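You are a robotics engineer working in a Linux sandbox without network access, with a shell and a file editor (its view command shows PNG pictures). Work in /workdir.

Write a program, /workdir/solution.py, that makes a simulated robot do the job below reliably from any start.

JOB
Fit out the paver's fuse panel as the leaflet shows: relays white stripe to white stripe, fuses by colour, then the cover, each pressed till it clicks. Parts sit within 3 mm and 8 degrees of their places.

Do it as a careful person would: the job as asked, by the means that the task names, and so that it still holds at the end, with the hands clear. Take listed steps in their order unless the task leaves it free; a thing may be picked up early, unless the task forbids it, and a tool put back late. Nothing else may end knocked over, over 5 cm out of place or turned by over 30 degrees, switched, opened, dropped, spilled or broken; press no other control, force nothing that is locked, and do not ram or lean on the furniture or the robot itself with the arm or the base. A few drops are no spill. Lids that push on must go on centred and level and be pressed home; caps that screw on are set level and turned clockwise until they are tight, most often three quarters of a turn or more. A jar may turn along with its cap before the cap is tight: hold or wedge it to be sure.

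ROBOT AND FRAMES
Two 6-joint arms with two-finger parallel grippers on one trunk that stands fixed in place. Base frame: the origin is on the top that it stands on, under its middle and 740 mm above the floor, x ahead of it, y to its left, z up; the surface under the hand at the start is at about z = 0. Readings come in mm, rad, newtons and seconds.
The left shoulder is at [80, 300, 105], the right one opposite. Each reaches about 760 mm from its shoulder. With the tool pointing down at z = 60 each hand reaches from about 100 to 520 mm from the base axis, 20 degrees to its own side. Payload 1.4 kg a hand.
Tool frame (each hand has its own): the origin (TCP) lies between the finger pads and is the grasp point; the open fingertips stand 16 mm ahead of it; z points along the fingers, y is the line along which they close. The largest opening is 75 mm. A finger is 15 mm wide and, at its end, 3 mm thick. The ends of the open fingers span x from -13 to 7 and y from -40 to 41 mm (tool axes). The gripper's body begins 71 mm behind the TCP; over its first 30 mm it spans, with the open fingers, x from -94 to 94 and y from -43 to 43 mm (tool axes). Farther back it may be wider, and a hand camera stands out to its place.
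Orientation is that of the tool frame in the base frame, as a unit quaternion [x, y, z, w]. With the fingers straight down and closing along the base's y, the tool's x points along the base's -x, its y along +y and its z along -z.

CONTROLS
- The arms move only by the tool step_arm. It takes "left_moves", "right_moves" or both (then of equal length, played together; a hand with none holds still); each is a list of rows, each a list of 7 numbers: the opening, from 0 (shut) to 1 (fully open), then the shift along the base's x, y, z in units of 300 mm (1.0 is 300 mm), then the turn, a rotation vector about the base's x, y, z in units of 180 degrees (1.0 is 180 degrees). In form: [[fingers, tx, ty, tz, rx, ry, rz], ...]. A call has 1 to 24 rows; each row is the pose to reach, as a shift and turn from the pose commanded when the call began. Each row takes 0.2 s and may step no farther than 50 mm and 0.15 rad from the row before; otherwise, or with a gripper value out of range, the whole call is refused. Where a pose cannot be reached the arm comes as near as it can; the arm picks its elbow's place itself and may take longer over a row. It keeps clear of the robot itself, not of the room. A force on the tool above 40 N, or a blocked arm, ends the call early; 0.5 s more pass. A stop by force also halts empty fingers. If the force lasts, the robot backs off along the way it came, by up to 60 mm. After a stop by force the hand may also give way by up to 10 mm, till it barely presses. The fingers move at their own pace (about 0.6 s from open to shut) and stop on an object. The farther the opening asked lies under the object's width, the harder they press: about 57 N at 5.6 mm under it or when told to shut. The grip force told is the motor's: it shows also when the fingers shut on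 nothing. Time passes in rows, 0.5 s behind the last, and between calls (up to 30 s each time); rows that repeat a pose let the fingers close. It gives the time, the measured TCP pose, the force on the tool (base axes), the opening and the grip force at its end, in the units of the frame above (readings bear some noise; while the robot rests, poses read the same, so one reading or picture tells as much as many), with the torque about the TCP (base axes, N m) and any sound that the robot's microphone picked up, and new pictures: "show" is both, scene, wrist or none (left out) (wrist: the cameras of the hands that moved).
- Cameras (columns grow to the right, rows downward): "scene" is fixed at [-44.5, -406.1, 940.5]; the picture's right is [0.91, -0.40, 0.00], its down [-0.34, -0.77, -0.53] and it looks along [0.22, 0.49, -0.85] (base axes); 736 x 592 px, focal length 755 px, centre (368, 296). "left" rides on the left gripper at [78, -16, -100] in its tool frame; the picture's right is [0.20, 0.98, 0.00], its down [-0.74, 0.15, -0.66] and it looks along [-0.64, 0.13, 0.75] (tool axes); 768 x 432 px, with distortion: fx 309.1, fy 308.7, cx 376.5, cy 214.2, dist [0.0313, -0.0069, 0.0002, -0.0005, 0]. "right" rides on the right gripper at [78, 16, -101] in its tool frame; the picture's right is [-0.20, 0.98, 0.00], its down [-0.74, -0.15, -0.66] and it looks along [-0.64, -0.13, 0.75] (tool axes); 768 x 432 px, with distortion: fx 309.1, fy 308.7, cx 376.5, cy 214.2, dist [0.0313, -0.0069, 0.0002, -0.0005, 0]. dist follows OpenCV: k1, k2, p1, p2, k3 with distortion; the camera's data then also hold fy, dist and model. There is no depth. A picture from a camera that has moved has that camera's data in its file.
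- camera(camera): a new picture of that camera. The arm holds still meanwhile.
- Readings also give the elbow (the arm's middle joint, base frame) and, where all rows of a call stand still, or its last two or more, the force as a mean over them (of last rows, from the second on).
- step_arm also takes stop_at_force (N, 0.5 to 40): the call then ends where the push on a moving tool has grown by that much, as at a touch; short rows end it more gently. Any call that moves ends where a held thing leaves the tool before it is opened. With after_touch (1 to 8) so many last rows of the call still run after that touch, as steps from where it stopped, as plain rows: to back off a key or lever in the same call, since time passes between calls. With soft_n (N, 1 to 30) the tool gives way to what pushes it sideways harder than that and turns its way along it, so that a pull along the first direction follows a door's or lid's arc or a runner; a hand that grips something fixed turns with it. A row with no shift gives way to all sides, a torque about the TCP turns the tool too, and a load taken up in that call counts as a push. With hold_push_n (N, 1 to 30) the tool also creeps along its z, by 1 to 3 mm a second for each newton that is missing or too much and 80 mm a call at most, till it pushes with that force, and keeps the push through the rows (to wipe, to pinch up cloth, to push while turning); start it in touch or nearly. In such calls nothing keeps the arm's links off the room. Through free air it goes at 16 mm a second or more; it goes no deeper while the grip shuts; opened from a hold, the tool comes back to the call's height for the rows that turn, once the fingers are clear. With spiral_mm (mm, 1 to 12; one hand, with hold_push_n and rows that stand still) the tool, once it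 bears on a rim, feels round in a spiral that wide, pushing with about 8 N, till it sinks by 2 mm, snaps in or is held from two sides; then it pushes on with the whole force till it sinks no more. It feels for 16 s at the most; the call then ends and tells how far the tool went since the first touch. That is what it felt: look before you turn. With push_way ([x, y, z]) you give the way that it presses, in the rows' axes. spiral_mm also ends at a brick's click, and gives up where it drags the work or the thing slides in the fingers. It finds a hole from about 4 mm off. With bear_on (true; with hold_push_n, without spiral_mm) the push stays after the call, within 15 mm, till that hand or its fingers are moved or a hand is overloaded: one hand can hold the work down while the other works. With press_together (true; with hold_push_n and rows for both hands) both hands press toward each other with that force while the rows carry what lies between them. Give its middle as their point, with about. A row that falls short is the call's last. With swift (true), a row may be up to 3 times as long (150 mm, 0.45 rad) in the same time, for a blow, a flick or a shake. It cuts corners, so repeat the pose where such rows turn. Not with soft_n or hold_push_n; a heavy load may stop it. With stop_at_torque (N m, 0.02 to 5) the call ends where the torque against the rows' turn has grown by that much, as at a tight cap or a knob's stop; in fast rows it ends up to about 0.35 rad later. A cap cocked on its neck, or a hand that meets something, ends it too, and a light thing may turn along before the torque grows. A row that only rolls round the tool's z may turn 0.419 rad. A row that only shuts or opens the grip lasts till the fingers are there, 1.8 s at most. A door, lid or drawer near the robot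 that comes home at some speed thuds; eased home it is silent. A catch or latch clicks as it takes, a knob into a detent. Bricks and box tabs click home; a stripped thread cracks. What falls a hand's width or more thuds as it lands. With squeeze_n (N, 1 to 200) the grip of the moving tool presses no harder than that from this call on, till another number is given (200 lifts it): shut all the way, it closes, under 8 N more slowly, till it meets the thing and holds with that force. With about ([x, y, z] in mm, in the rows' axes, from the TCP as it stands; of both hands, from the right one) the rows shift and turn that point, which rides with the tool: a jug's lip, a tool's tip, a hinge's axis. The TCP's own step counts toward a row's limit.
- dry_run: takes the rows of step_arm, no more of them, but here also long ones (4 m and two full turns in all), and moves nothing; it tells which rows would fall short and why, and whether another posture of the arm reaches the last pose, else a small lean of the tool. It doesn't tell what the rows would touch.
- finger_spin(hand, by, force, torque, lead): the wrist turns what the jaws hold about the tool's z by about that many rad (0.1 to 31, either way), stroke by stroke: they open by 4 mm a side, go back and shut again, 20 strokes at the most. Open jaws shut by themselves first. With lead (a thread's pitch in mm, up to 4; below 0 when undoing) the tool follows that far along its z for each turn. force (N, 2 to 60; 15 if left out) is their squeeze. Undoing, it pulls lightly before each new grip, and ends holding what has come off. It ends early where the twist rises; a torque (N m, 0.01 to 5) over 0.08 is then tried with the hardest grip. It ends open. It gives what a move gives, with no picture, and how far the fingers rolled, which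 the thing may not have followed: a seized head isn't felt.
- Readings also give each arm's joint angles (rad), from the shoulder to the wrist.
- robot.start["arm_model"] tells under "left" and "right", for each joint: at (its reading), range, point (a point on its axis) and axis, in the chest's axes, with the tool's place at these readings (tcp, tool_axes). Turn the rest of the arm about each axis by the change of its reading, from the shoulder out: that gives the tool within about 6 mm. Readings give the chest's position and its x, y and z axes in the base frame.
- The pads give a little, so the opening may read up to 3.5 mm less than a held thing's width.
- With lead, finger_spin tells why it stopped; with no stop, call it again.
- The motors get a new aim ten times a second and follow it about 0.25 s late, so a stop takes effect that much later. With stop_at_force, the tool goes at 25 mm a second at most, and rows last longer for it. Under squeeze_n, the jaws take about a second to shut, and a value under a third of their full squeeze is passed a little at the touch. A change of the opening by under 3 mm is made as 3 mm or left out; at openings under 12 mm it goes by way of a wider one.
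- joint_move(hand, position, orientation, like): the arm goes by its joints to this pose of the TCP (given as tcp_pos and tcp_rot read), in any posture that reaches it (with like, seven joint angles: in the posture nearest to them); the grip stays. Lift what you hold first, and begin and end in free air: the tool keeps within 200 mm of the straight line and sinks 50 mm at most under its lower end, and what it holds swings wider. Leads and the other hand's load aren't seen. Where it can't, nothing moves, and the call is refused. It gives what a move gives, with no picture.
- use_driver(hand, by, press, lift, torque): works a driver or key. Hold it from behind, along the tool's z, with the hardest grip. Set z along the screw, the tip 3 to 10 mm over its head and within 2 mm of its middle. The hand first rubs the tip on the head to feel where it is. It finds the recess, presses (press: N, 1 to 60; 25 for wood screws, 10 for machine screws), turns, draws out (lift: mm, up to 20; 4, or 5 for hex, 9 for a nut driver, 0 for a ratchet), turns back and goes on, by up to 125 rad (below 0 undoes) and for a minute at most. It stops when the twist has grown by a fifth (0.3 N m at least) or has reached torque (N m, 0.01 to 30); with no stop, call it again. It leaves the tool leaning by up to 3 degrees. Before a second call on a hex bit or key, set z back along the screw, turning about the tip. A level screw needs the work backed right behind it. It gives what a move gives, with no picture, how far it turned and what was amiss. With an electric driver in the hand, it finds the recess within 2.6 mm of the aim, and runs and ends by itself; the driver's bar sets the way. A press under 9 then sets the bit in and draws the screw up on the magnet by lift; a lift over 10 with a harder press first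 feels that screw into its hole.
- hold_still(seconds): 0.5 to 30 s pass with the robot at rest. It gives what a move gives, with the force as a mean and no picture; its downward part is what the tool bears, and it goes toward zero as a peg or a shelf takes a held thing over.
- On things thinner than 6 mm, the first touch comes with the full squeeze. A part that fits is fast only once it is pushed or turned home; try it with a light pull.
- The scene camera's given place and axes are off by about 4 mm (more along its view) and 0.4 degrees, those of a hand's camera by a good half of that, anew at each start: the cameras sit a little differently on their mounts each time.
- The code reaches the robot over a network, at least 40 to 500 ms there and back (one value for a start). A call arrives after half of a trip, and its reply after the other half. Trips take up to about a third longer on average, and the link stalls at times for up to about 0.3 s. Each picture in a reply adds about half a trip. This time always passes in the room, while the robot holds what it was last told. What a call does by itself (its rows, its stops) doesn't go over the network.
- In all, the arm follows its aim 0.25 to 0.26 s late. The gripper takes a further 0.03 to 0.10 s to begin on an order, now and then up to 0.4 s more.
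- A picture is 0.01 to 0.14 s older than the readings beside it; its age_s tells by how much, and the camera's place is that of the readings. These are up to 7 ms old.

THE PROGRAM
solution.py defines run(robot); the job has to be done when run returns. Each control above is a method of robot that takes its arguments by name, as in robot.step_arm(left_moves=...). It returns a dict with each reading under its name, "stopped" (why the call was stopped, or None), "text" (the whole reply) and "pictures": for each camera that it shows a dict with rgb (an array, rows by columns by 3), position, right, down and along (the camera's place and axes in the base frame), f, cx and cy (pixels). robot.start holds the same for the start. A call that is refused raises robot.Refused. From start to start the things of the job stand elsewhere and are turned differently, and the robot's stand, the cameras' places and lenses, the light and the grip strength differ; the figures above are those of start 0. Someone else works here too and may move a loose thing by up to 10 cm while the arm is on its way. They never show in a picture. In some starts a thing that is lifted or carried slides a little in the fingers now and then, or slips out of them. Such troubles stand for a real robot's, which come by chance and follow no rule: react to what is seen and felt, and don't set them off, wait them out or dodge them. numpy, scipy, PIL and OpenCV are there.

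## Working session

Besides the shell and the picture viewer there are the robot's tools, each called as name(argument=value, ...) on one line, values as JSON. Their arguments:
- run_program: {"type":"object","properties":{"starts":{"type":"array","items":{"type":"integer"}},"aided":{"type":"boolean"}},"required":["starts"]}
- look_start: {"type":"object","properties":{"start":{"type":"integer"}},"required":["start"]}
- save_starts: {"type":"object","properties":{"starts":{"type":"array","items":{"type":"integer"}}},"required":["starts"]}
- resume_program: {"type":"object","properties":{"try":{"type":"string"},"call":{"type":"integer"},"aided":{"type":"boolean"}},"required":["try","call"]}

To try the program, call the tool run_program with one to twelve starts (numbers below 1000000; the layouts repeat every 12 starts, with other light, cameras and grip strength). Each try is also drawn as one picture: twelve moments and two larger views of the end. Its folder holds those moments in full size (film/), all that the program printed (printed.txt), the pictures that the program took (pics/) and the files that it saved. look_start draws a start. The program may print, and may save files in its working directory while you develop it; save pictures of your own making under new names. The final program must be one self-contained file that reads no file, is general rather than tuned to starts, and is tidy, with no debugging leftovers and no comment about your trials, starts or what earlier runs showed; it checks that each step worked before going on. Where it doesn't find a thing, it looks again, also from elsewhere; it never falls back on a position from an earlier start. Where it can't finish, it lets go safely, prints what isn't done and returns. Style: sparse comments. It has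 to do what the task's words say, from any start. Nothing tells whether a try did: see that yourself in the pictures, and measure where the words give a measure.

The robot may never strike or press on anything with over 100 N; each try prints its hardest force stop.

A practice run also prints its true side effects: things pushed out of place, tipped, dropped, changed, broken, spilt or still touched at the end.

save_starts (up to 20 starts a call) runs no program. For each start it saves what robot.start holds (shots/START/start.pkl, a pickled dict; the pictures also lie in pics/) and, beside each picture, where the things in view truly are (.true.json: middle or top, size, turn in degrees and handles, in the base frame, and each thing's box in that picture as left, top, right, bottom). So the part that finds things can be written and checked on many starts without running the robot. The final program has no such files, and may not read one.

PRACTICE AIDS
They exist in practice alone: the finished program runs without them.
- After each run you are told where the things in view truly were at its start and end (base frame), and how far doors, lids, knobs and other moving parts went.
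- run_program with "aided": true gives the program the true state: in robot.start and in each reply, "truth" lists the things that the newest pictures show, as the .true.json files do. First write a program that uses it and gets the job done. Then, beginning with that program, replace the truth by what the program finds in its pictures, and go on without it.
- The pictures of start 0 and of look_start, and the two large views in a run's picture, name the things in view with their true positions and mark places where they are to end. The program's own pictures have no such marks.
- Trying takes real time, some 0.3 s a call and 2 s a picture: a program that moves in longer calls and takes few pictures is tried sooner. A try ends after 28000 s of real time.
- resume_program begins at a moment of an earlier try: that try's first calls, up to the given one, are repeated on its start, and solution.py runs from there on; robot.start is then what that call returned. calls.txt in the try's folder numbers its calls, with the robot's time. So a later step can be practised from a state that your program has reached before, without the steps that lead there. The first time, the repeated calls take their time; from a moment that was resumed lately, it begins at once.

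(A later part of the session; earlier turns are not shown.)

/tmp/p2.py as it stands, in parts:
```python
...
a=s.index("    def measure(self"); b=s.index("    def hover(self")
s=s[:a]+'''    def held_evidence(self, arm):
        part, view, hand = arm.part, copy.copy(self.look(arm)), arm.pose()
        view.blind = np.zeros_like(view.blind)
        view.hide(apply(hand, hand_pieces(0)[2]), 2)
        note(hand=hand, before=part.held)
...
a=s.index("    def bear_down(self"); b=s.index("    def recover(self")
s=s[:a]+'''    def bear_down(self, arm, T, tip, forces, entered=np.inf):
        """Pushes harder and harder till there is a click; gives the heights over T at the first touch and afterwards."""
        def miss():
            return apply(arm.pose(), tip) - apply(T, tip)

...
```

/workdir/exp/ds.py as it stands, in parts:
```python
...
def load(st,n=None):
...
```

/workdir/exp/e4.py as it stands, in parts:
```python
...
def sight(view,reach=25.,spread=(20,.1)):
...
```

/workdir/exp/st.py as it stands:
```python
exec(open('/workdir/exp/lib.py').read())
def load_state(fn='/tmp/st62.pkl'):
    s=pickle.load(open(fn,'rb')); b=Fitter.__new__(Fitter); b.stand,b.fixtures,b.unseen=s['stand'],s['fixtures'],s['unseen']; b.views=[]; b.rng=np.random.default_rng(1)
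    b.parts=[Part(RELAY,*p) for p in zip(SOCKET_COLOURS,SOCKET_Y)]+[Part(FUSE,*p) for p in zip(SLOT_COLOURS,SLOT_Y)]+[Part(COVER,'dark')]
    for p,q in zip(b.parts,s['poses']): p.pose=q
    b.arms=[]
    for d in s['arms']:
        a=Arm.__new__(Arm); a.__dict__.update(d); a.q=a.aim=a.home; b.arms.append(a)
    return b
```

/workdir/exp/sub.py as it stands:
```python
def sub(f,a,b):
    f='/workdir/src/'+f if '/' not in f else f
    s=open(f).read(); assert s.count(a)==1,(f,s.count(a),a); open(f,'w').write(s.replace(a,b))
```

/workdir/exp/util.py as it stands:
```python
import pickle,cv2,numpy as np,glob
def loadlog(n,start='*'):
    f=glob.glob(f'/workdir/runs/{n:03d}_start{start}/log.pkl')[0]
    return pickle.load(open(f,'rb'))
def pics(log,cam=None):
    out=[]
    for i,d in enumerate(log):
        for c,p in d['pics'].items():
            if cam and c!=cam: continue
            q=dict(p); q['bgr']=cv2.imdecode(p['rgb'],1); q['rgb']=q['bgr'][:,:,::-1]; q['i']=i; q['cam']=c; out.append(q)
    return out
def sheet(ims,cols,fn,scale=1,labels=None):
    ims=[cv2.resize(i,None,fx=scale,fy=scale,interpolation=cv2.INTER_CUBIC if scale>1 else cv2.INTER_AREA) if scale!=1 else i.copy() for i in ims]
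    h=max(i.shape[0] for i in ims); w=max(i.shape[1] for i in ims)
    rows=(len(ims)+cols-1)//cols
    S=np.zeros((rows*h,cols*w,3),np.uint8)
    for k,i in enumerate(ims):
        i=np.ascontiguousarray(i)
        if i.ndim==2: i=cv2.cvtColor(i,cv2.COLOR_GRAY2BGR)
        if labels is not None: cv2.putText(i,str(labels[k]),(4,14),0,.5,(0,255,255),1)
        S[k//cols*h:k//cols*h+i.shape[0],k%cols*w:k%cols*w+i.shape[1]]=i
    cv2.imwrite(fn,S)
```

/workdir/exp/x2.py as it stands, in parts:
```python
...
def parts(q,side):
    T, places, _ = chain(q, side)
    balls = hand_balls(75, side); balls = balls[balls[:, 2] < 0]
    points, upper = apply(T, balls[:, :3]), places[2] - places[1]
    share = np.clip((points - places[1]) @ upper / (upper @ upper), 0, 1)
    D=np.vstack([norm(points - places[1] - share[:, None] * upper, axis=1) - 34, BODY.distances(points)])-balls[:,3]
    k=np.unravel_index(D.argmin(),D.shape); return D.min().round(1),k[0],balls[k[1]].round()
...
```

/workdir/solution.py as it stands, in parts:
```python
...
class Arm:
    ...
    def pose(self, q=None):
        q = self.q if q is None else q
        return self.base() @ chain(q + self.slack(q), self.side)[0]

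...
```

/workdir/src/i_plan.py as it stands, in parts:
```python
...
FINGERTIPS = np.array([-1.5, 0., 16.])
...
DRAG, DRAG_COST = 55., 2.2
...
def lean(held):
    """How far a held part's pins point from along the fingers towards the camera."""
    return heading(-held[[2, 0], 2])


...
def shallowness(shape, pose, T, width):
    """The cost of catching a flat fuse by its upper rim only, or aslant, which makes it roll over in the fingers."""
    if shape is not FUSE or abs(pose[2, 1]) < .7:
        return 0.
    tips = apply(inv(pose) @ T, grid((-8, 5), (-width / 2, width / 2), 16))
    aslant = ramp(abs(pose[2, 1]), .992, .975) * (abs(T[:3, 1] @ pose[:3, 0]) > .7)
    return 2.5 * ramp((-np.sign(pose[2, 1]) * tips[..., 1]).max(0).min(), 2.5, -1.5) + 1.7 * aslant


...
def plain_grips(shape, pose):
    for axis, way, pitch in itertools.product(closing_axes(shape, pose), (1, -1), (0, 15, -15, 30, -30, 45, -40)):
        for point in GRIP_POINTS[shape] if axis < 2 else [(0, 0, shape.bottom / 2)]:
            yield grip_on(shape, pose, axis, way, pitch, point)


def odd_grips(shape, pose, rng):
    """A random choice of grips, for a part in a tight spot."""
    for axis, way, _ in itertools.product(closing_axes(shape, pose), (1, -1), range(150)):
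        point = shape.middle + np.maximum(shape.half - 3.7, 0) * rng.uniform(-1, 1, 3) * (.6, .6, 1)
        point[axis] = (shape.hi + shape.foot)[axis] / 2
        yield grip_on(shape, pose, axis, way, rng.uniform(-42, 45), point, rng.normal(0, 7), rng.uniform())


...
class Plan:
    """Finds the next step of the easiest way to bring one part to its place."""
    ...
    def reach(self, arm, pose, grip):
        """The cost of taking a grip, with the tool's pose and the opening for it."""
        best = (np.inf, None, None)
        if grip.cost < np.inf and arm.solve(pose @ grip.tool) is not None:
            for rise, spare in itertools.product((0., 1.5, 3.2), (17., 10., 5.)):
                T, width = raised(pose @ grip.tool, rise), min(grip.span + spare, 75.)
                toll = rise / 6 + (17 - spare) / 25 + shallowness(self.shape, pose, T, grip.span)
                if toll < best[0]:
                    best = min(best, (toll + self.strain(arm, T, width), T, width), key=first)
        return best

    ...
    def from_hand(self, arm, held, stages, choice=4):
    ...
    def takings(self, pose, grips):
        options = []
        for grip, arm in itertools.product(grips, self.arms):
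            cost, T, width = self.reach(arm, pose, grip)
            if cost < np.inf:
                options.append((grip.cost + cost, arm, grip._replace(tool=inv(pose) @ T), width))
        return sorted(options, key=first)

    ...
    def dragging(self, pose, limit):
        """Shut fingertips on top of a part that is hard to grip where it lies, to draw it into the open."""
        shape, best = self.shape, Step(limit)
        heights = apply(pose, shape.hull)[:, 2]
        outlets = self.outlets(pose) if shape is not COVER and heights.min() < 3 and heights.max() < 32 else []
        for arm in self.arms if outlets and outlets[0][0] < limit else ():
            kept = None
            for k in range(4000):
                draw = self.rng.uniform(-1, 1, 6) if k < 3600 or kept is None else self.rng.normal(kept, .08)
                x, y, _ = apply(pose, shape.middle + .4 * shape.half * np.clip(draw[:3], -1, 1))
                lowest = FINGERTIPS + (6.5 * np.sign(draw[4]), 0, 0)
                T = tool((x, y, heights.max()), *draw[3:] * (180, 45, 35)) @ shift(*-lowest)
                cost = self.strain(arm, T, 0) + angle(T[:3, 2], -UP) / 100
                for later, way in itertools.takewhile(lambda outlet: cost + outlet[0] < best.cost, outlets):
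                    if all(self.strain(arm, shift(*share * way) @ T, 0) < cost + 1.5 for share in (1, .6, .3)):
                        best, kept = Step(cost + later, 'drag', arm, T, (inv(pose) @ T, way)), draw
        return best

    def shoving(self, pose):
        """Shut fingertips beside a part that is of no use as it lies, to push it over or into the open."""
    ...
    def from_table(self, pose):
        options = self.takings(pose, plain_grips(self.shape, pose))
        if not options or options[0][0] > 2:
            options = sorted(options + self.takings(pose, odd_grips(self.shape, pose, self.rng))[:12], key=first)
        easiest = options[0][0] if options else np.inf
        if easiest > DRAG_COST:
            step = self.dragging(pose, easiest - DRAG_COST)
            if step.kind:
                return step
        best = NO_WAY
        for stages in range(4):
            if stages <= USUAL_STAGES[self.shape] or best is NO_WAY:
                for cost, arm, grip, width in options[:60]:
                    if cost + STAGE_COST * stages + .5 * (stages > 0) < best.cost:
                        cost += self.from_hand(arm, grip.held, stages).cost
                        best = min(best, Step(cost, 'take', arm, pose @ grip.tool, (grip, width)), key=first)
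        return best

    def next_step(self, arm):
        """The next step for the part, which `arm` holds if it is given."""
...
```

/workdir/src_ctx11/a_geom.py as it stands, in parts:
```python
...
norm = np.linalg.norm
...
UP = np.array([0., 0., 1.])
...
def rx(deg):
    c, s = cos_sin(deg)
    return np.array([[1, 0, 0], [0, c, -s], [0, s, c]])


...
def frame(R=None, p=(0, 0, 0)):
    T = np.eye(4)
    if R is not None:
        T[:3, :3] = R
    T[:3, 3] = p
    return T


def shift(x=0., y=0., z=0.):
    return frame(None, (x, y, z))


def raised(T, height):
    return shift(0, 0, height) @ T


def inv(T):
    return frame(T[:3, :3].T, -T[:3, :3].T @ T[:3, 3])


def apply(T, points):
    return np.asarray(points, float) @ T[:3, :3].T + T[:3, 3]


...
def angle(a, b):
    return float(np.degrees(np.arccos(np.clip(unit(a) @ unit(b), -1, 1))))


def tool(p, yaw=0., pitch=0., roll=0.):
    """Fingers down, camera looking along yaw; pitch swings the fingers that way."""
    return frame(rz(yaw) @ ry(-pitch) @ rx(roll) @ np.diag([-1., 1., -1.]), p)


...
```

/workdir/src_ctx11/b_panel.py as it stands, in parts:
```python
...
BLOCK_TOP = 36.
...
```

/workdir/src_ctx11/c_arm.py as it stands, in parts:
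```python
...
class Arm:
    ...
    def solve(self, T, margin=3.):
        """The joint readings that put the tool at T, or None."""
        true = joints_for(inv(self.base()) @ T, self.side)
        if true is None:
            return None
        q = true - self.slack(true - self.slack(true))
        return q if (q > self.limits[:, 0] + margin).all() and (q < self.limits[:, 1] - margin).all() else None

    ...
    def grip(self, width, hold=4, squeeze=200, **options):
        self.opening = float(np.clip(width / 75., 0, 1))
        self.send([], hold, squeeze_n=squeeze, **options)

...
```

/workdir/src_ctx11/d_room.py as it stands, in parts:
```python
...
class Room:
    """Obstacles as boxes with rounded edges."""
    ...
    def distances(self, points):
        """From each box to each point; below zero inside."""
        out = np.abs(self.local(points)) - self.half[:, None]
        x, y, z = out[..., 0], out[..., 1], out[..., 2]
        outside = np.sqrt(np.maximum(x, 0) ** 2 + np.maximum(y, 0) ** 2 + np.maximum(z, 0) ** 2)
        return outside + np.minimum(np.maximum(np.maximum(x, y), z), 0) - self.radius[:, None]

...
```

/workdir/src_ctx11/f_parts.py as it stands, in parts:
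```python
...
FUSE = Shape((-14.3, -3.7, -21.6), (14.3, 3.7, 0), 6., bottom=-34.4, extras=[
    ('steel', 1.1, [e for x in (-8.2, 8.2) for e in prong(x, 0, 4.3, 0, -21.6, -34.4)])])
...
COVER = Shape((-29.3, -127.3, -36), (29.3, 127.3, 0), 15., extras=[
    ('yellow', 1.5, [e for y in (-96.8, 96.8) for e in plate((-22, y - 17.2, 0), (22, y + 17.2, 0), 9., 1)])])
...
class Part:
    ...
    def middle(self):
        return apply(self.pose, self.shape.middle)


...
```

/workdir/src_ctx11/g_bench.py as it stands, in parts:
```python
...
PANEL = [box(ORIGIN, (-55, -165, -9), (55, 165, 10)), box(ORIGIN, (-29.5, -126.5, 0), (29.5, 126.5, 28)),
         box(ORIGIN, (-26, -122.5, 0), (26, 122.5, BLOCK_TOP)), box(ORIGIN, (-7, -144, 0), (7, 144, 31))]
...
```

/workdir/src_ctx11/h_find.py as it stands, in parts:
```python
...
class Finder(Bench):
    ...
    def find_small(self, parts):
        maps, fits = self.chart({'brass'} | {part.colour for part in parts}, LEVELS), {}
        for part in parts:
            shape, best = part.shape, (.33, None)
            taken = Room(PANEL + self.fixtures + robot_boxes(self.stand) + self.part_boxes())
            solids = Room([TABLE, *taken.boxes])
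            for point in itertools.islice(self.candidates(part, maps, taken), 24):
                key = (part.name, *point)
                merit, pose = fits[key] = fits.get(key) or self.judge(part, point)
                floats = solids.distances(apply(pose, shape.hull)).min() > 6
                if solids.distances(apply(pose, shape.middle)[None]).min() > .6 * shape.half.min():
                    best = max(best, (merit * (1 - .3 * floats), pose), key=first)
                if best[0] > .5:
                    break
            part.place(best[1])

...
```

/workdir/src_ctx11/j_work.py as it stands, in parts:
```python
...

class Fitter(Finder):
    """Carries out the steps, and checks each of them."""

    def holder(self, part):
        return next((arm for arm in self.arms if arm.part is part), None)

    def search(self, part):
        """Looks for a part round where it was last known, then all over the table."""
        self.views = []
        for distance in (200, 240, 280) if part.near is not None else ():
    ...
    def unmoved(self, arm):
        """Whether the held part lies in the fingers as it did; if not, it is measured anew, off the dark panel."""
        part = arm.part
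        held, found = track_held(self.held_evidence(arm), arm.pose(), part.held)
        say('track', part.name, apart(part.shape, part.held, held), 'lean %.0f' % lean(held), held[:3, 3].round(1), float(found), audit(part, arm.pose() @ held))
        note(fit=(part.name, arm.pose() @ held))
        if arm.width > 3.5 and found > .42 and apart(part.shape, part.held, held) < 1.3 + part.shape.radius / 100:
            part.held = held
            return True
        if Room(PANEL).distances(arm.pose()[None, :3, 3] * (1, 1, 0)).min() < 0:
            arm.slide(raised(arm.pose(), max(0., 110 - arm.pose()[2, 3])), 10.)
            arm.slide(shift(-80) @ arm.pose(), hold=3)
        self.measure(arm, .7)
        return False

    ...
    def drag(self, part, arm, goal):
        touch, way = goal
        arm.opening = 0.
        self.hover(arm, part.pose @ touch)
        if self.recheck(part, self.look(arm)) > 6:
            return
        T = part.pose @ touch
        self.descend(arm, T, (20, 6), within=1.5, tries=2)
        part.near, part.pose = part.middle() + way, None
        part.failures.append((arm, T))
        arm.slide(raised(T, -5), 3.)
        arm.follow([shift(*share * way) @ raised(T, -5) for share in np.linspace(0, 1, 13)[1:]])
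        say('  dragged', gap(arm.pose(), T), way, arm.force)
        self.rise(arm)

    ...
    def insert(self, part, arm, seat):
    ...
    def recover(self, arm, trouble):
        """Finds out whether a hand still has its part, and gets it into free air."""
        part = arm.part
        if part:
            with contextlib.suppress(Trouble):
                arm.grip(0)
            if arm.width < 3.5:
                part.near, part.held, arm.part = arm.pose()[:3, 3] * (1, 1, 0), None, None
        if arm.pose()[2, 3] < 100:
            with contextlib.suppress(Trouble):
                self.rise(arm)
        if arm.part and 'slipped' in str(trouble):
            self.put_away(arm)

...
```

```bash
cd /workdir; cat dev_tail.py; cat exp/o3.py; grep -n "st%s\|/tmp/st" exp/*.py | head
```

```text
# ================================================================ development recorder
import pickle, traceback, os, sys, time


class Recorder:
    def __init__(s, robot, replay=None):
        s.r, s.log, s.Refused = robot, [], robot.Refused
        s.replay = replay or []
        s.start = s.rec('start', {}, s.unpack(s.replay[0]) if s.replay else robot.start)

    @staticmethod
    def unpack(d):
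        r = {k: v for k, v in d.items() if k not in ('pics', 'call', 'notes', 'refused')}
        r['pictures'] = {c: dict(p, rgb=cv2.imdecode(p['rgb'], 1)[:, :, ::-1].copy()) for c, p in d['pics'].items()}
        return r

    def rec(s, name, kw, r):
        d = {k: v for k, v in r.items() if k != 'pictures'}
        d['pics'] = {c: {k: (v if k != 'rgb' else cv2.imencode('.png', v[:, :, ::-1])[1]) for k, v in p.items()}
                     for c, p in (r.get('pictures') or {}).items()}
        d['call'] = (name, kw); d['notes'] = {}; d['wall'] = time.time(); d['cpu'] = time.process_time()
        s.log.append(d)
        return r

    def __getattr__(s, name):
        def call(**kw):
            if len(s.log) < len(s.replay):
                d = s.replay[len(s.log)]
                if d['call'][0] != name: print('REPLAY DIVERGES', len(s.log), name, d['call'][0])
                if 'refused' in d:
                    s.log.append(d); raise s.Refused(d['refused'])
                return s.rec(name, kw, s.unpack(d))
            try:
                r = getattr(s.r, name)(**kw)
            except s.Refused as e:
                s.rec(name, kw, {'refused': str(e)}); print('REFUSED', len(s.log) - 1, name, e)
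                raise
            if r.get('stopped'): print('  [%d] STOPPED' % len(s.log), r['stopped'])
            return s.rec(name, kw, r)
        return call


def note(**kw):
    REC.log[-1]['notes'].update(kw)


def say(*a):
    if len(REC.log) >= len(REC.replay): print('[%d]' % (len(REC.log) - 1), *['%.2f' % x if isinstance(x, float) else x for x in a])


def watch(f):
    global FITTER
    FITTER = f


def audit(part, pose):
    truth = REC.log[-1].get('truth')
    if not truth: return ''
    guess = inv(FITTER.stand)
    known = [shift(330, y, 0) for y in (150, 50, 0, -50)] + [frame(rz(-45 * s), (410, 155 * s, 0)) for s in (1, -1)]
    W = min(known, key=lambda T: norm(T[:3, 3] - guess[:3, 3]))
    c = apply(W @ pose, (0, 0, part.shape.bottom / 2))
    ts = [t for t in truth if t['name'].endswith(part.name)]
    if not ts: return 'unseen'
    t = min(ts, key=lambda t: norm(t['centre'] - c))
    return 'err %s tilt %.0f/%s' % (((c - t['centre']) @ W[:3, :3]).round(1), angle(pose[:3, 2], UP), t.get('tilt'))


np.set_printoptions(precision=2, suppress=True, linewidth=170)
_run = run
RESUME = None
TAIL = 1


def run(robot):
    global REC
    real_out = sys.stdout
    sys.stdout = open('say.txt', 'w')
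    replay = None
    if RESUME:
        replay = pickle.load(open(RESUME[0], 'rb'))[:RESUME[1] + 1]
    REC = Recorder(robot, replay)
    try:
        _run(REC)
    except BaseException:
        traceback.print_exc(file=sys.stdout)
    finally:
        pickle.dump(REC.log, open('log.pkl', 'wb'))
        sys.stdout.close(); sys.stdout = real_out
        print(''.join(open('say.txt').readlines()[-TAIL:])[-200 * TAIL:])
        print('calls', len(REC.log), 'pics', sum(len(d['pics']) for d in REC.log), 'cpu %.0f' % time.process_time())
TIME_LIMIT = 2800.
exp/lo2.py:5:    b=load_state('/tmp/st%s.pkl'%st)
exp/p12.py:8:    pickle.dump(dict(stand=b.stand,fixtures=b.fixtures,unseen=b.unseen,poses=[p.pose for p in b.parts],arms=[dict(a.__dict__) for a in b.arms]),open(f'/tmp/st{st}.pkl','wb'))
exp/p13.py:4:    b=load_state(f'/tmp/st{st}.pkl'); part=b.parts[6]; pl=Plan(b,part); pose=part.pose; shape=FUSE; hull=apply(pose,shape.hull); rng=np.random.default_rng(0)
exp/p15.py:5:    if not os.path.exists(f'/tmp/st{st}.pkl') or st==62:
exp/p15.py:10:        pickle.dump(dict(stand=b.stand,fixtures=b.fixtures,unseen=b.unseen,poses=[p.pose for p in b.parts],arms=[dict(a.__dict__) for a in b.arms]),open(f'/tmp/st{st}.pkl','wb'))
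exp/p16.py:3:    b=load_state(f'/tmp/st{st}.pkl'); print('--- layout',st%12)
exp/p17.py:3:    b=load_state(f'/tmp/st{st}.pkl'); print('--- layout',st%12,st)
exp/p20.py:2:b=load_state('/tmp/st69.pkl')
exp/p21.py:9:b=load_state('/tmp/st69.pkl')
exp/p21.py:14:b=load_state('/tmp/st65.pkl')
```

```bash
cd /workdir; cat src/f_parts.py src/d_room.py; python exp/show.py 28:164 591f 599f 601f 611f 613f 619f
```

```text
# ---------------------------------------------------------------- the parts
# A part's frame: the middle of its head, z up when it is fitted, x across the panel.

def prong(x, y, half_x, half_y, top, bottom):
    edges = plate((x - half_x, y - half_y, bottom), (x + half_x, y + half_y, top), 4.5)
    return [e for e in edges if min(e[0][2], e[1][2]) < top - .1]


FUSE = Shape((-14.3, -3.7, -21.6), (14.3, 3.7, 0), 6., bottom=-34.4, extras=[
    ('steel', 1.1, [e for x in (-8.2, 8.2) for e in prong(x, 0, 4.3, 0, -21.6, -34.4)])])
PINS = ((-10.2, 0, 0, 3.1), (6.2, 0, 3.1, 0), (0, 8.6, 3.1, 0), (0, -8.6, 3.1, 0))
RELAY = Shape((-13.9, -13.9, -28), (13.9, 13.9, 0), 6., bottom=-38., extras=[
    ('brass', 1.2, [e for pin in PINS for e in prong(*pin, -28, -38)]),
    ('ink', 1., plate((-12.3, -10.5, 0), (-7.3, 10.5, 0), 5.5, 1))],
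    pins=[(*pin[:2], z) for pin in PINS for z in (-30.5, -33.5, -36.5)])
COVER = Shape((-29.3, -127.3, -36), (29.3, 127.3, 0), 15., extras=[
    ('yellow', 1.5, [e for y in (-96.8, 96.8) for e in plate((-22, y - 17.2, 0), (22, y + 17.2, 0), 9., 1)])])
RACK = Shape((-20.5, -114, -18), (20.5, 114, 0), 20., extras=[
    ('slit', 1., [e for y in range(-95, 96, 38) for e in plate((-13, y - .8, 0), (13, y + .8, 0), 9., 1)])])
LEAFLET = Shape((3, -212, -2), (305, 212, 0), 30.)

CUBE_TURNS = Rotation.create_group('O').as_matrix().round()
LYING = [rx(90), rx(-90), ry(90), ry(-90)]
RESTS = {FUSE: [rx(90), rx(-90)], RELAY: [np.eye(3), *LYING, rx(180)], COVER: [np.eye(3)]}
NAMES = {FUSE: 'fuse', RELAY: 'relay', COVER: 'cover'}
SEATED = {FUSE: 58., RELAY: 54., COVER: 64.}


def resting(shape, R, x, y):
    """The pose on the table of a part so turned, with the middle of its body over (x, y)."""
    low = (shape.hull @ R[2]).min() - .4 * (shape is FUSE)
    return frame(R, (x - R[0] @ shape.middle, y - R[1] @ shape.middle, -low))


def nearest_rest(shape, pose):
    rest = max(RESTS[shape], key=lambda R: R[2] @ pose[2, :3])
    return resting(shape, rz(heading((pose[:3, :3] @ rest.T)[:, 0])) @ rest, *apply(pose, shape.middle)[:2])


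def apart(shape, A, B):
    """How far the body's corners lie from each other in two poses."""
    points = corners(shape.lo, shape.hi)
    return norm(apply(A, points) - apply(B, points), axis=1).max()


class Part:
    """Its pose is known on the table or in the panel; in a hand, `held` is its pose in the tool's frame."""

    def __init__(self, shape, colour, y=0.):
        self.shape, self.colour = shape, colour
        self.name = NAMES[shape] if shape is COVER else f'{colour} {NAMES[shape]}'
        self.seats = [frame(rz(a), (0, y, SEATED[shape])) for a in ((0,) if shape is RELAY else (0, 180))]
        self.pose = self.held = self.near = None
        self.fitted = False
        self.failures = []

    def place(self, pose):
        """A fuse that stands has its blades down, out of sight."""
        if pose is not None and self.shape is FUSE and pose[2, 2] < -.8:
            pose = pose @ frame(rx(180), 2 * FUSE.middle)
        self.pose = pose

    def middle(self):
        return apply(self.pose, self.shape.middle)


def turned(shape, pose):
    """The pose with the body turned in place by every quarter turn."""
    return np.array([pose @ frame(R, shape.middle - R @ shape.middle) for R in CUBE_TURNS])


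def fit_loose(evidence, point):
    """The pose of a part that lies or stands somehow near a point."""
    shape = evidence[0].shape
    if shape is FUSE:
        tilts, yaws, levels = [rx(90), rx(60), rx(120), ry(90), np.eye(3)], range(0, 360, 18), point[2:]
    else:
        tilts, yaws, levels = [np.eye(3), rx(-90)], range(0, 360, 18), (14, 24) if point[2] < 35 else (24, 50)
    places = np.vstack([grid(point[0] + spaced(8, 4), point[1] + spaced(8, 4), z).reshape(-1, 3) for z in levels])
    seeds = np.array([frame(R, p - R @ shape.middle) for R in [rz(a) @ t for a in yaws for t in tilts] for p in places])
    fits = [refine(evidence, seed, (2, 2, 2, 7, 7, 7)) for seed in best_seeds(evidence[:3], seeds, 3, 2.)]
    pose = max(fits, key=second)[0]
    seeds = turned(shape, pose)
    fits = [refine(evidence, seeds[k], (1, 1, 1, 2, 2, 2), (1., .4)) for k in np.argsort(-verdict(evidence, seeds))[:4]]
    pose, rate = fits[verdict(evidence, [fit[0] for fit in fits]).argmax()]
    rest = nearest_rest(shape, pose)
    if apart(shape, rest, pose) < 5:
        rest, rest_rate = refine(evidence, rest, (1, 1, 0, 0, 0, 2), (1., .4))
        pose = rest if rest_rate > .88 * rate else pose
    return pose


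def way_round(evidence, pose):
    """The pose, or the same body turned in place where that fits the pictures clearly better."""
    shape = evidence[0].shape
    poses = turned(shape, pose)[np.abs(np.abs(CUBE_TURNS) @ shape.half - shape.half).max(1) < 1]
    rates, now = verdict(evidence, poses), verdict(evidence, [pose])[0]
    say('  way round', float(now), np.sort(rates)[::-1][:3].round())
    return poses[rates.argmax()] if rates.max() - now > .07 * abs(now) else pose


def grounded(shape, pose, eye):
    """The pose moved along the line of sight till it rests on the table."""
    rest, middle = nearest_rest(shape, pose), apply(pose, shape.middle)
    slide = (middle - eye) * (apply(rest, shape.middle) - middle)[2] / (middle - eye)[2]
    return shift(*slide[:2]) @ rest


def fit_near(evidence, pose, pivot, axes, ranges, spread, count=3):
    """The best pose within ranges of shifts and turns, which favours the expected one, and its rating."""
    steps = np.array(list(itertools.product(*ranges)), float)
    seeds = varied(pose, pivot, axes, steps)
    tolls = 6 * np.square(steps / np.maximum(np.abs(steps).max(0), 1e-3)).sum(1)
    rates, fits = rating(evidence, seeds, 1.2) - tolls, []
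    for _ in range(count):
        k = rates.argmax()
        rates[(np.abs(steps - steps[k]) / np.repeat([5, 2.3 * max(spread[3:])], 3)).max(1) < 1] = -np.inf
        fit, rate = refine(evidence, seeds[k], spread, (1., .4, .25), axes, 1.5)
        fits.append((fit, rate - tolls[k]))
    best = max(fits, key=second)
    flipped = way_round(evidence, best[0])
    if flipped is best[0]:
        return best
    if not spread[2]:
        flipped = grounded(evidence[0].shape, flipped, evidence[0].view.pose[:3, 3])
    fits = [best, refine(evidence, flipped, spread, (1., .4, .25), axes, 1.5)]
    return fits[verdict(evidence, [fit[0] for fit in fits]).argmax()]


def sight_axes(evidence, hand, held):
    """Across the line of sight to a held part, nearly along the fingers' closing, and along that line."""
    along = unit(apply(hand @ held, evidence[0].shape.middle) - evidence[0].view.pose[:3, 3])
    across = unit(np.cross(hand[:3, 1], along))
    return np.c_[across, np.cross(along, across), along]


def fit_held(evidence, hand, held, pinch, trust):
    """How a part lies in the fingers now. One picture tells its distance badly, so that is only trusted in part."""
    shape, pose, point = evidence[0].shape, hand @ held, apply(inv(held), pinch)
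    turn = min(6., 200 / shape.radius)

    def within(shifts, swing, count):
        ranges = [shifts, [0], shifts, [0], spaced(swing * turn, turn), [0]]
        return fit_near(evidence, pose, point, hand[:3, :3], ranges, (1.5, .5, 1.5, .7, turn / 1.5, .7), count)

    near, far = within(spaced(6, 2), 2, 3), within(spaced(12, 3), 20 if shape is FUSE else 6, 6)
    fit = far[0] if far[1] > 1.05 * near[1] + 12 else near[0]
    along = sight_axes(evidence, hand, inv(hand) @ fit)[:, 2]
    depth = (apply(fit, point) - apply(pose, point)) @ along
    return inv(hand) @ shift(*-along * (1 - trust) * np.clip(depth, -5, 5)) @ fit, quality(evidence, fit)[0]


def track_held(evidence, hand, held):
    """The same for a part that should not have moved."""
    axes = sight_axes(evidence, hand, held)
    fit, _ = refine(evidence, hand @ held, (1.5, .5, .25, .5, 1.2, .5), (1.5, .7, .3), axes, 2.5)
    return inv(hand) @ fit, quality(evidence, fit)[0]


# ---------------------------------------------------------------- keeping clear

def box(T, lo, hi, radius=0.):
    lo, hi = np.array(lo, float), np.array(hi, float)
    return inv(T @ shift(*(lo + hi) / 2)), (hi - lo) / 2, radius


def rod(a, b, radius):
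    along = unit(b - a)
    across = unit(np.cross(along, (.6, .7, .39)))
    return box(frame(np.c_[across, np.cross(along, across), along], a), (0, 0, 0), (0, 0, norm(b - a)), radius)


def pierces(a, b, half):
    """Whether the lines from a to b pass through a box round the origin."""
    way = b - a
    way = np.where(np.abs(way) < 1e-6, 1e-6, way)
    middle, spread = -a / way, half / np.abs(way)
    return np.maximum((middle - spread).max(-1), 0) < np.minimum((middle + spread).min(-1), 1)


class Room:
    """Obstacles as boxes with rounded edges."""

    def __init__(self, boxes):
        self.boxes = list(boxes)
        self.T, self.half, self.radius = (np.array(column) for column in zip(*self.boxes))

    def local(self, points):
        return points @ self.T[:, :3, :3].transpose(0, 2, 1) + self.T[:, None, :3, 3]

    def distances(self, points):
        """From each box to each point; below zero inside."""
        out = np.abs(self.local(points)) - self.half[:, None]
        x, y, z = out[..., 0], out[..., 1], out[..., 2]
        outside = np.sqrt(np.maximum(x, 0) ** 2 + np.maximum(y, 0) ** 2 + np.maximum(z, 0) ** 2)
        return outside + np.minimum(np.maximum(np.maximum(x, y), z), 0) - self.radius[:, None]

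    def gaps(self, arm, q, width, load=np.zeros((0, 3))):
        """How near the arm and its load come to each box, and last to the robot's own body."""
        T, places, axes = chain(q + arm.slack(q), arm.side)
        balls = hand_balls(round(width), arm.side)
        motor = places[4] + 62 * arm.side * axes[4]
        links = np.vstack([np.linspace(places[2], places[3], 6), (places[3] + places[4]) / 2, motor])
        points = apply(arm.base(), np.vstack([apply(T, balls[:, :3]), links, apply(T, load)]))
        radii = np.r_[balls[:, 3], np.full(len(links), 48.), np.zeros(len(load))]
        return np.r_[(self.distances(points) - radii).min(1), arm.leeway(q, width)]

    def hides(self, eye, points):
        half = (self.half + self.radius[:, None])[:, None]
        return pierces(self.local(eye[None]), self.local(points), half).any(0)


@functools.lru_cache(None)
def hand_balls(width, side):
    """Balls that outline a hand in its tool's frame: middles and radii."""
    balls = []
    for z in (16, 10, 3, -6, -18, -32, -46, -62):
        back, thick = -9 - .92 * (16 - z), min(3 + .28 * (16 - z), 23)
        balls += [(x, s * (width / 2 + y), z, 0) for x in np.linspace(back, 6, 3 + (16 - z) // 14)
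                  for y in (0, thick) for s in (1, -1)]
    balls += [(x, y, -84, 18) for x in (-78, -44, -11) for y in (-46, -15, 15, 46)]
    balls += [(x, -16 * side * x / 78, -100, r) for x, r in ((25, 14), (50, 14), (78, 22))]
    balls += [(-44, 0, z, 38) for z in (-125, -150, -175)]
    return np.array(balls)


def arm_boxes(arm, q=None, radius=45.):
    q = arm.q if q is None else q
    T, places, _ = chain(q, arm.side)
    joints = apply(arm.base(), np.vstack([places[1:5], apply(T, (-44, 0, -80))]))
    return [rod(a, b, radius) for a, b in zip(joints, joints[1:])] + [box(arm.pose(q), (-94, -62, -120), (98, 62, 16))]


def robot_boxes(stand):
    boxes = [box(stand, (0, 0, -50), (0, 0, 40), 52.), box(stand, (-150, -8, 0), (0, 8, 900), 18.)]
    boxes += [box(stand, (60, y, 0), (60, y, 100), 46.) for y in (300, -300)]
    return boxes + [box(stand, (20, y - 102, -5), (100, y + 102, 4)) for y in (300, -300)]


def robot_bounds(stand):
    """The room round its trunk and feet that the robot keeps its hands out of."""
    return ([box(stand, (0, 0, -50), (0, 0, 66), 52.)]
            + [box(stand, (60, y, 0), (60, y, 100), 61.) for y in (300, -300)]
            + [box(stand, (31.5, y - 111.5, -50), (88.5, y + 111.5, 56)) for y in (300, -300)])


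GUARDED = Room(robot_bounds(ORIGIN))


def route(arm, goal, room, margin):
    """Joint angles that lead to the goal clear of the room, or None."""
    lever = np.array([8., 8., 6., 5., 5., 3.])
    width = arm.widest()
    load = apply(arm.part.held, arm.part.shape.hull) if arm.part else np.zeros((0, 3))
    ends = [room.gaps(arm, q, width, load) for q in (arm.q, goal)]
    margin = np.minimum(margin, np.minimum(*ends) - 1.5)

    def leg(a, b):
        path = np.linspace(a, b, math.ceil(norm((b - a) * lever) / 30) + 2)[1:]
        order = np.argsort((np.arange(len(path)) * .618 + .5) % 1)
        return list(path) if all((room.gaps(arm, path[k], width, load) > margin).all() for k in order) else None

    lifts = sorted(itertools.product((0, 6, 14, 28, 45), (0, 8, 18, 35)), key=sum)
    detours = [np.array([0, -a, -b, (a + b) / 2, 0, 0]) for a, b in lifts]
    for detour in detours + list(np.random.default_rng(0).normal(0, 22, (80, 6))):
        for shares in ((.5,), (.05, .95)):
            stops = [np.clip(arm.q + share * (goal - arm.q) + detour, arm.limits[:, 0] + 3, arm.limits[:, 1] - 3)
                     for share in shares]
            path = []
            for a, b in zip([arm.q] + stops, stops + [goal]):
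                part = leg(a, b)
                if part is None:
                    break
                path += part
            else:
                return path
    return None
```

View /workdir/v/a.png

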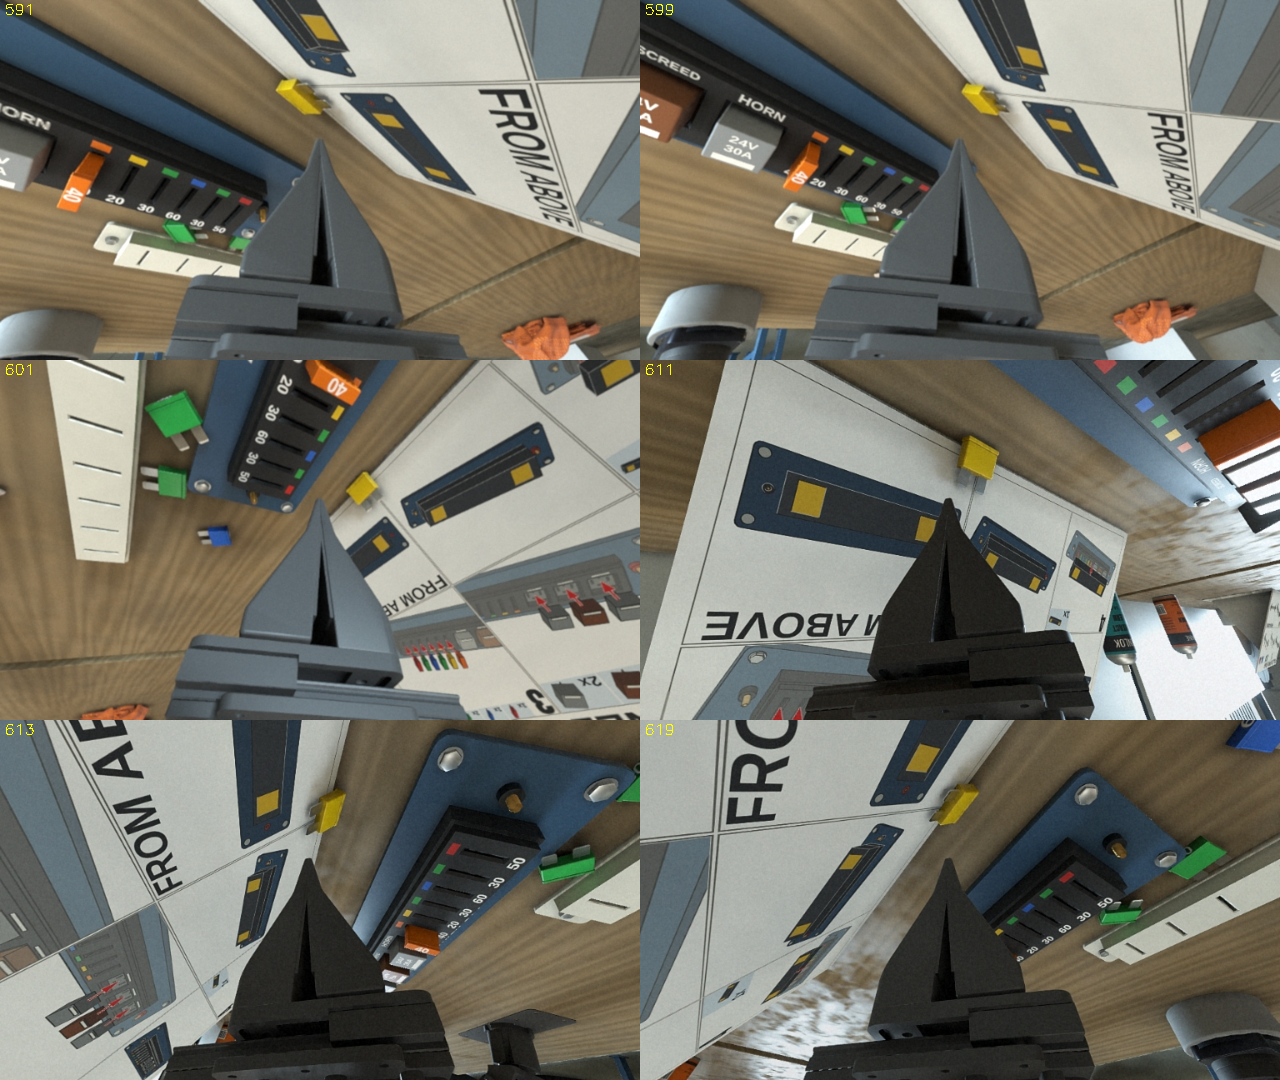

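```bash
cd /workdir; cp solution.py /tmp/sol028.py; cat > exp/rp.py <<'E'
# python exp/rp.py solution run:start:call out.pkl : replays a log offline and saves the fitter's state
import sys,pickle,numpy as np
G={}; exec(open(sys.argv[1]).read(),G)
n,st,call=sys.argv[2].split(':')
import glob
log=pickle.load(open(glob.glob('runs/%03d_start%s/log.pkl'%(int(n),st))[0],'rb'))[:int(call)+1]
class Done(BaseException): pass
class Fake:
    class Refused(Exception): pass
    def __getattr__(s,n):
        def f(**k): raise Done
        return f
G['REC']=G['Recorder'](Fake(),log)
try: G['_run'](G['REC'])
except Done: pass
b=G['FITTER']
arms=[{k:v for k,v in a.__dict__.items() if k not in('robot','part','reply')} for a in b.arms]
views=[{k:(v if k!='arm' else v.name) for k,v in w.__dict__.items() if k in('rgb','pose','q','blind','screens','arm','K','dist','read','f','fy','cx','cy')} for w in b.views]
pickle.dump(dict(stand=b.stand,fixtures=b.fixtures,unseen=b.unseen,poses=[p.pose for p in b.parts],arms=arms),open(sys.argv[3],'wb'))
print([(p.name,p.fitted,None if p.pose is None else p.pose[:3].round(2)) for p in b.parts][4])
E
export OMP_NUM_THREADS=1 OPENBLAS_NUM_THREADS=1; time python exp/rp.py /tmp/sol028.py 28:164:585 /tmp/st164.pkl; cat exp/lib.py
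```

```text
yellow fuse: the right arm stopped: stopped in row 1 (right hand): the held thing left the tool; the commanded pose is now the measured one
yellow fuse: it is nowhere to be seen
[585] sight left reach 1.07 [ 0.18 -1.61 -1.48 -0.52 -0.13  0.2 ]
[585] views 19 uncovered 62 of 871
[585]   try yellow fuse [ 104. -104.   14.] 1.77
[585]   fit yellow fuse [ 107.36 -100.     10.87] [-0.57  0.05 -0.82] 4 0.63 1.00
[585] == yellow fuse drag left 0.60 [101. -95.  38.] tilt 11 t=1207
('yellow fuse', False, array([[  -0.06,    0.82,    0.57,  113.51],
       [  -1.  ,   -0.04,   -0.05, -100.52],
       [  -0.02,   -0.57,    0.82,   19.74]]))
import sys,time,glob; sys.path.insert(0,'/workdir/exp')
from util import *
for f in sorted(glob.glob('/workdir/src/*.py')): exec(compile(open(f).read(),f,'exec'))
np.set_printoptions(precision=2,suppress=True,linewidth=170)
def say(*a): print(*['%.2f' % x if isinstance(x, float) else x for x in a])
def note(**k): pass
real	1m29.379s
user	1m24.400s
sys	0m2.654s
```

```bash
cd /workdir; cat > exp/q2.py <<'E'
exec(open('/workdir/exp/st.py').read().split("if sys.argv[0]")[0])
b=load_state('/tmp/st164.pkl')
for a in b.arms: a.part=None
part=b.parts[4]; pose=part.pose@frame(rx(180),2*FUSE.middle); part.pose=pose
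print(pose[:3].round(2)); plan=Plan(b,part)
print(plan.clutter.distances(apply(pose,FUSE.hull)).min(0).round(1))
opts=sorted(plan.takings(pose,plain_grips(FUSE,pose))[:6]+plan.takings(pose,odd_grips(FUSE,pose,plan.rng))[:8],key=first)
for c,arm,g,w in opts:
    raw=inv(g.tool); ax=np.abs(raw[1,:3]).argmax(); T=pose@g.tool
    print('%.2f'%c,arm.name,'axis',ax,'mis %.0f'%np.degrees(np.arccos(abs(raw[1,ax]))),'tilt %.0f'%angle(T[:3,2],-UP),'lean %.0f'%lean(g.held),'tip',apply(g.tool,FINGERTIPS).round(1),w,'onward %.1f'%plan.from_hand(arm,g.held,1).cost)
s=Plan(b,part).next_step(None); print(s.kind,s.cost,s.tool[:3].round(2),s.goal[1])
s=plan.shoving(pose); print(s.kind,s.cost,s.tool[:3].round(2),s.goal[1])
E
export OMP_NUM_THREADS=1 OPENBLAS_NUM_THREADS=1; time python exp/q2.py
```

```text
[[ -0.06  -0.82  -0.57 101.22]
 [ -1.     0.04   0.05 -99.48]
 [ -0.02   0.57  -0.82   2.  ]]
[-1.2  0.2  2.3  6.2  7.6  8.4 -1.4  2.2  6.   8.3 -1.6 -0.1  2.2  5.8  7.2  8.3]
drag 10.235883920877464 [[  -0.64    0.71    0.29   97.05]
 [   0.65    0.7    -0.3  -130.74]
 [  -0.42    0.     -0.91   33.01]] [ 6.22 48.38  0.  ]
drag 10.235883920877464 [[  -0.64    0.71    0.29   97.05]
 [   0.65    0.7    -0.3  -130.74]
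 [  -0.42    0.     -0.91   33.01]] [ 6.22 48.38  0.  ]
real	0m7.818s
user	0m7.537s
sys	0m0.082s
```

```bash
cd /workdir; python - <<'E'
import sys; sys.path.insert(0,'exp')
from sub import sub
sub('src/i_plan.py','''        best = (np.inf, None, None)
        if grip.cost < np.inf and arm.solve(pose @ grip.tool) is not None:
            for rise, spare in itertools.product((0., 1.5, 3.2), (17., 10., 5.)):
                T, width = raised(pose @ grip.tool, rise), min(grip.span + spare, 75.)
''','''        best, leaning = (np.inf, None, None), self.shape is FUSE and .35 < abs(pose[2, 1]) < .85
        away, rises = (np.sign(pose[2, 1]) * pose[:3, 1], (0., 3., 5., 7.)) if leaning else (UP, (0., 1.5, 3.2))
        if grip.cost < np.inf and arm.solve(pose @ grip.tool) is not None:
            for rise, spare in itertools.product(rises, (17., 10., 5.)):
                T, width = shift(*rise * away) @ pose @ grip.tool, min(grip.span + spare, 75.)
''')
sub('src/i_plan.py','''    if shape is not FUSE or abs(pose[2, 1]) < .7:
        return 0.
''','''    if shape is not FUSE or abs(pose[2, 1]) < .35:
        return 0.
''')
sub('src/f_parts.py','''        """A fuse that stands has its blades down, out of sight."""
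        if pose is not None and self.shape is FUSE and pose[2, 2] < -.8:
            pose = pose @ frame(rx(180), 2 * FUSE.middle)
        self.pose = pose
''','''        """A fuse that stands well above the table has its blades down in a slot, out of sight."""
        if pose is not None and self.shape is FUSE and pose[2, 2] < -.8 and apply(pose, FUSE.middle)[2] > 18:
            pose = pose @ frame(rx(180), 2 * FUSE.middle)
        self.pose = pose
''')
E
export OMP_NUM_THREADS=1 OPENBLAS_NUM_THREADS=1; time python exp/q2.py
```

```text
[[ -0.06  -0.82  -0.57 101.22]
 [ -1.     0.04   0.05 -99.48]
 [ -0.02   0.57  -0.82   2.  ]]
[-1.2  0.2  2.3  6.2  7.6  8.4 -1.4  2.2  6.   8.3 -1.6 -0.1  2.2  5.8  7.2  8.3]
4.09 left axis 0 mis 1 tilt 30 lean -115 tip [-0.   0.2 -5. ] 45.6 onward inf
4.10 right axis 0 mis 1 tilt 30 lean -115 tip [-0.   0.2 -5. ] 45.6 onward inf
4.72 left axis 0 mis 1 tilt 34 lean -111 tip [ 0.1 -0.6 -7.8] 45.6 onward inf
4.73 right axis 0 mis 1 tilt 34 lean -111 tip [ 0.1 -0.6 -7.8] 45.6 onward inf
4.78 right axis 0 mis 1 tilt 15 lean -130 tip [ 0.1  2.1 -7.5] 45.6 onward inf
4.78 left axis 0 mis 1 tilt 25 lean -120 tip [ 0.   1.3 -5.1] 45.6 onward inf
4.79 right axis 0 mis 1 tilt 25 lean -120 tip [ 0.   1.3 -5.1] 45.6 onward inf
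5.09 right axis 0 mis 1 tilt 15 lean -130 tip [  0.1   2.1 -14.5] 45.6 onward inf
5.26 right axis 0 mis 1 tilt 24 lean -121 tip [ 0.1  1.9 -6.2] 45.6 onward inf
5.27 left axis 0 mis 1 tilt 24 lean -121 tip [ 0.1  1.9 -6.2] 45.6 onward inf
5.38 left axis 0 mis 0 tilt 27 lean -118 tip [ -0.    1.5 -11.8] 45.6 onward inf
5.38 right axis 0 mis 2 tilt 18 lean -127 tip [-0.1  1.9 -6.3] 45.6 onward inf
5.46 left axis 0 mis 1 tilt 30 lean -115 tip [ 0.1  1.4 -8.9] 45.6 onward inf
5.47 right axis 0 mis 1 tilt 30 lean -115 tip [ 0.1  1.4 -8.9] 45.6 onward inf
drag 9.954265060731275 [[ -0.54   0.8    0.25 102.54]
 [  0.73   0.59  -0.34 -56.57]
 [ -0.42   0.    -0.91  33.  ]] [  0.05 -48.94   0.  ]Traceback (most recent call last):
  File "/workdir/exp/q2.py", line 12, in <module>
    s=plan.shoving(pose); print(s.kind,s.cost,s.tool[:3].round(2),s.goal[1])
                                              ~~~~~~^^^^
TypeError: 'NoneType' object is not subscriptable

real	0m37.102s
user	0m36.577s
sys	0m0.053s
```

```bash
cd /workdir; python - <<'E'
import sys; sys.path.insert(0,'exp')
from sub import sub
sub('src/i_plan.py','''                options.append((grip.cost + cost, arm, grip._replace(tool=inv(pose) @ T), width))
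''','''                held = shift(*(inv(T) @ pose @ grip.tool)[:3, 3] * (1, 0, 1)) @ grip.held
                options.append((grip.cost + cost, arm, grip._replace(tool=inv(pose) @ T, held=held), width))
''')
E
sed -i '$d' exp/q2.py
export OMP_NUM_THREADS=1 OPENBLAS_NUM_THREADS=1; time python exp/q2.py
```

```text
[[ -0.06  -0.82  -0.57 101.22]
 [ -1.     0.04   0.05 -99.48]
 [ -0.02   0.57  -0.82   2.  ]]
[-1.2  0.2  2.3  6.2  7.6  8.4 -1.4  2.2  6.   8.3 -1.6 -0.1  2.2  5.8  7.2  8.3]
4.09 left axis 0 mis 1 tilt 30 lean -115 tip [-0.   0.2 -5. ] 45.6 onward 2.4
4.10 right axis 0 mis 1 tilt 30 lean -115 tip [-0.   0.2 -5. ] 45.6 onward 2.6
4.72 left axis 0 mis 1 tilt 34 lean -111 tip [ 0.1 -0.6 -7.8] 45.6 onward 2.4
4.73 right axis 0 mis 1 tilt 34 lean -111 tip [ 0.1 -0.6 -7.8] 45.6 onward 2.5
4.78 right axis 0 mis 1 tilt 15 lean -130 tip [ 0.1  2.1 -7.5] 45.6 onward 2.6
4.78 left axis 0 mis 1 tilt 25 lean -120 tip [ 0.   1.3 -5.1] 45.6 onward 2.5
4.79 right axis 0 mis 1 tilt 25 lean -120 tip [ 0.   1.3 -5.1] 45.6 onward 2.9
5.09 right axis 0 mis 1 tilt 15 lean -130 tip [  0.1   2.1 -14.5] 45.6 onward 2.6
5.26 right axis 0 mis 1 tilt 24 lean -121 tip [ 0.1  1.9 -6.2] 45.6 onward 2.6
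5.27 left axis 0 mis 1 tilt 24 lean -121 tip [ 0.1  1.9 -6.2] 45.6 onward 2.4
5.38 left axis 0 mis 0 tilt 27 lean -118 tip [ -0.    1.5 -11.8] 45.6 onward 2.4
5.38 right axis 0 mis 2 tilt 18 lean -127 tip [-0.1  1.9 -6.3] 45.6 onward 2.6
5.46 left axis 0 mis 1 tilt 30 lean -115 tip [ 0.1  1.4 -8.9] 45.6 onward 2.5
5.47 right axis 0 mis 1 tilt 30 lean -115 tip [ 0.1  1.4 -8.9] 45.6 onward 2.6
take 6.458197156904639 [[ -0.86   0.06   0.5   94.61]
 [  0.05   1.    -0.03 -99.16]
 [ -0.5    0.    -0.87  19.37]] 45.6
real	0m7.541s
user	0m7.273s
sys	0m0.076s
```

```bash
cd /workdir; python - <<'E'
import sys; sys.path.insert(0,'exp')
from sub import sub
sub('src/i_plan.py','''        if easiest > DRAG_COST:
            step = self.dragging(pose, easiest - DRAG_COST)
            if step.kind:
                return step
''','''        in_vain = sum(norm(point - self.part.middle()) < 12 for point in self.part.dragged_from)
        toll = DRAG_COST * (1 + in_vain)
        if easiest > toll:
            step = self.shoving(pose) if in_vain % 2 else self.dragging(pose, easiest - toll)
            if step.kind:
                return step
''')
sub('src/i_plan.py','''        outlets = self.outlets(pose) if shape is not COVER and heights.min() < 3 and heights.max() < 32 else []
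''','''        lies = shape is not COVER and heights.min() < 3 and heights.max() < (24 if shape is FUSE else 32)
        outlets = self.outlets(pose) if lies else []
''')
sub('src/f_parts.py','''        self.failures = []
''','''        self.failures, self.dragged_from = [], []
''')
sub('src/j_work.py','''        part.near, part.pose = part.middle() + way, None
''','''        part.dragged_from.append(part.middle())
        part.near, part.pose = part.middle() + way, None
''')
sub('src/h_find.py','''                if solids.distances(apply(pose, shape.middle)[None]).min() > .6 * shape.half.min():
''','''                if solids.distances(apply(pose, shape.middle)[None]).min() > (-2 if merit > .55 else .6 * shape.half.min()):
''')
sub('src/j_work.py','''                part.near, part.held, arm.part = arm.pose()[:3, 3] * (1, 1, 0), None, None
''','''                below = arm.pose()[:3, 3] * (1, 1, 0)
                part.near, part.held, arm.part = below + BLOCK_TOP * UP * over_panel(below), None, None
''')
sub('src/j_work.py','''        if Room(PANEL).distances(arm.pose()[None, :3, 3] * (1, 1, 0)).min() < 0:
''','''        if over_panel(arm.pose()[:3, 3]):
''')
sub('src/j_work.py','''class Fitter(Finder):
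''','''def over_panel(point):
    return Room(PANEL).distances(point[None] * (1, 1, 0)).min() < 0


class Fitter(Finder):
''')
E
grep -n "merit > .55" -B6 -A5 src/h_find.py; cat exp/p20.py
```

```text
125-            taken = Room(PANEL + self.fixtures + robot_boxes(self.stand) + self.part_boxes())
126-            solids = Room([TABLE, *taken.boxes])
127-            for point in itertools.islice(self.candidates(part, maps, taken), 24):
128-                key = (part.name, *point)
129-                merit, pose = fits[key] = fits.get(key) or self.judge(part, point)
130-                floats = solids.distances(apply(pose, shape.hull)).min() > 6
131:                if solids.distances(apply(pose, shape.middle)[None]).min() > (-2 if merit > .55 else .6 * shape.half.min()):
132-                    best = max(best, (merit * (1 - .3 * floats), pose), key=first)
133-                if best[0] > .5:
134-                    break
135-            part.place(best[1])
136-
exec(open('/workdir/exp/st.py').read().split("if sys.argv[0]")[0])
b=load_state('/tmp/st69.pkl')
for p in b.parts[:3]: p.pose=p.seats[0]; p.fitted=True
part=b.parts[3]
log=loadlog(25,129); P=log[382]['notes']['fit'][1]
print(P.round(2)); print(part.pose.round(2))
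for pose in (part.pose,P):
    part.pose=pose; plan=Plan(b,part)
    opts=plan.takings(pose,odd_grips(FUSE,pose,plan.rng))[:12]
    for c,arm,g,w in opts:
        raw=inv(g.tool); ax=np.abs(raw[1,:3]).argmax()
        T=pose@g.tool
        print('%.2f'%c,arm.name,'axis',ax,'mis %.0f'%np.degrees(np.arccos(abs(raw[1,ax]))),'tilt %.0f'%angle(T[:3,2],-UP),'pad',apply(g.tool,PAD).round(1),'tip',apply(g.tool,FINGERTIPS).round(1),w,'onward %.1f'%plan.from_hand(arm,g.held,1).cost)
    print('outlets',[(round(c,1),w.round()) for c,w in plan.outlets(pose)])
    t=time.time(); s=plan.dragging(pose,5); print(s.cost,s.kind,time.time()-t)
    s=plan.shoving(pose); print(s.cost,s.kind,s.goal and s.goal[1])
```

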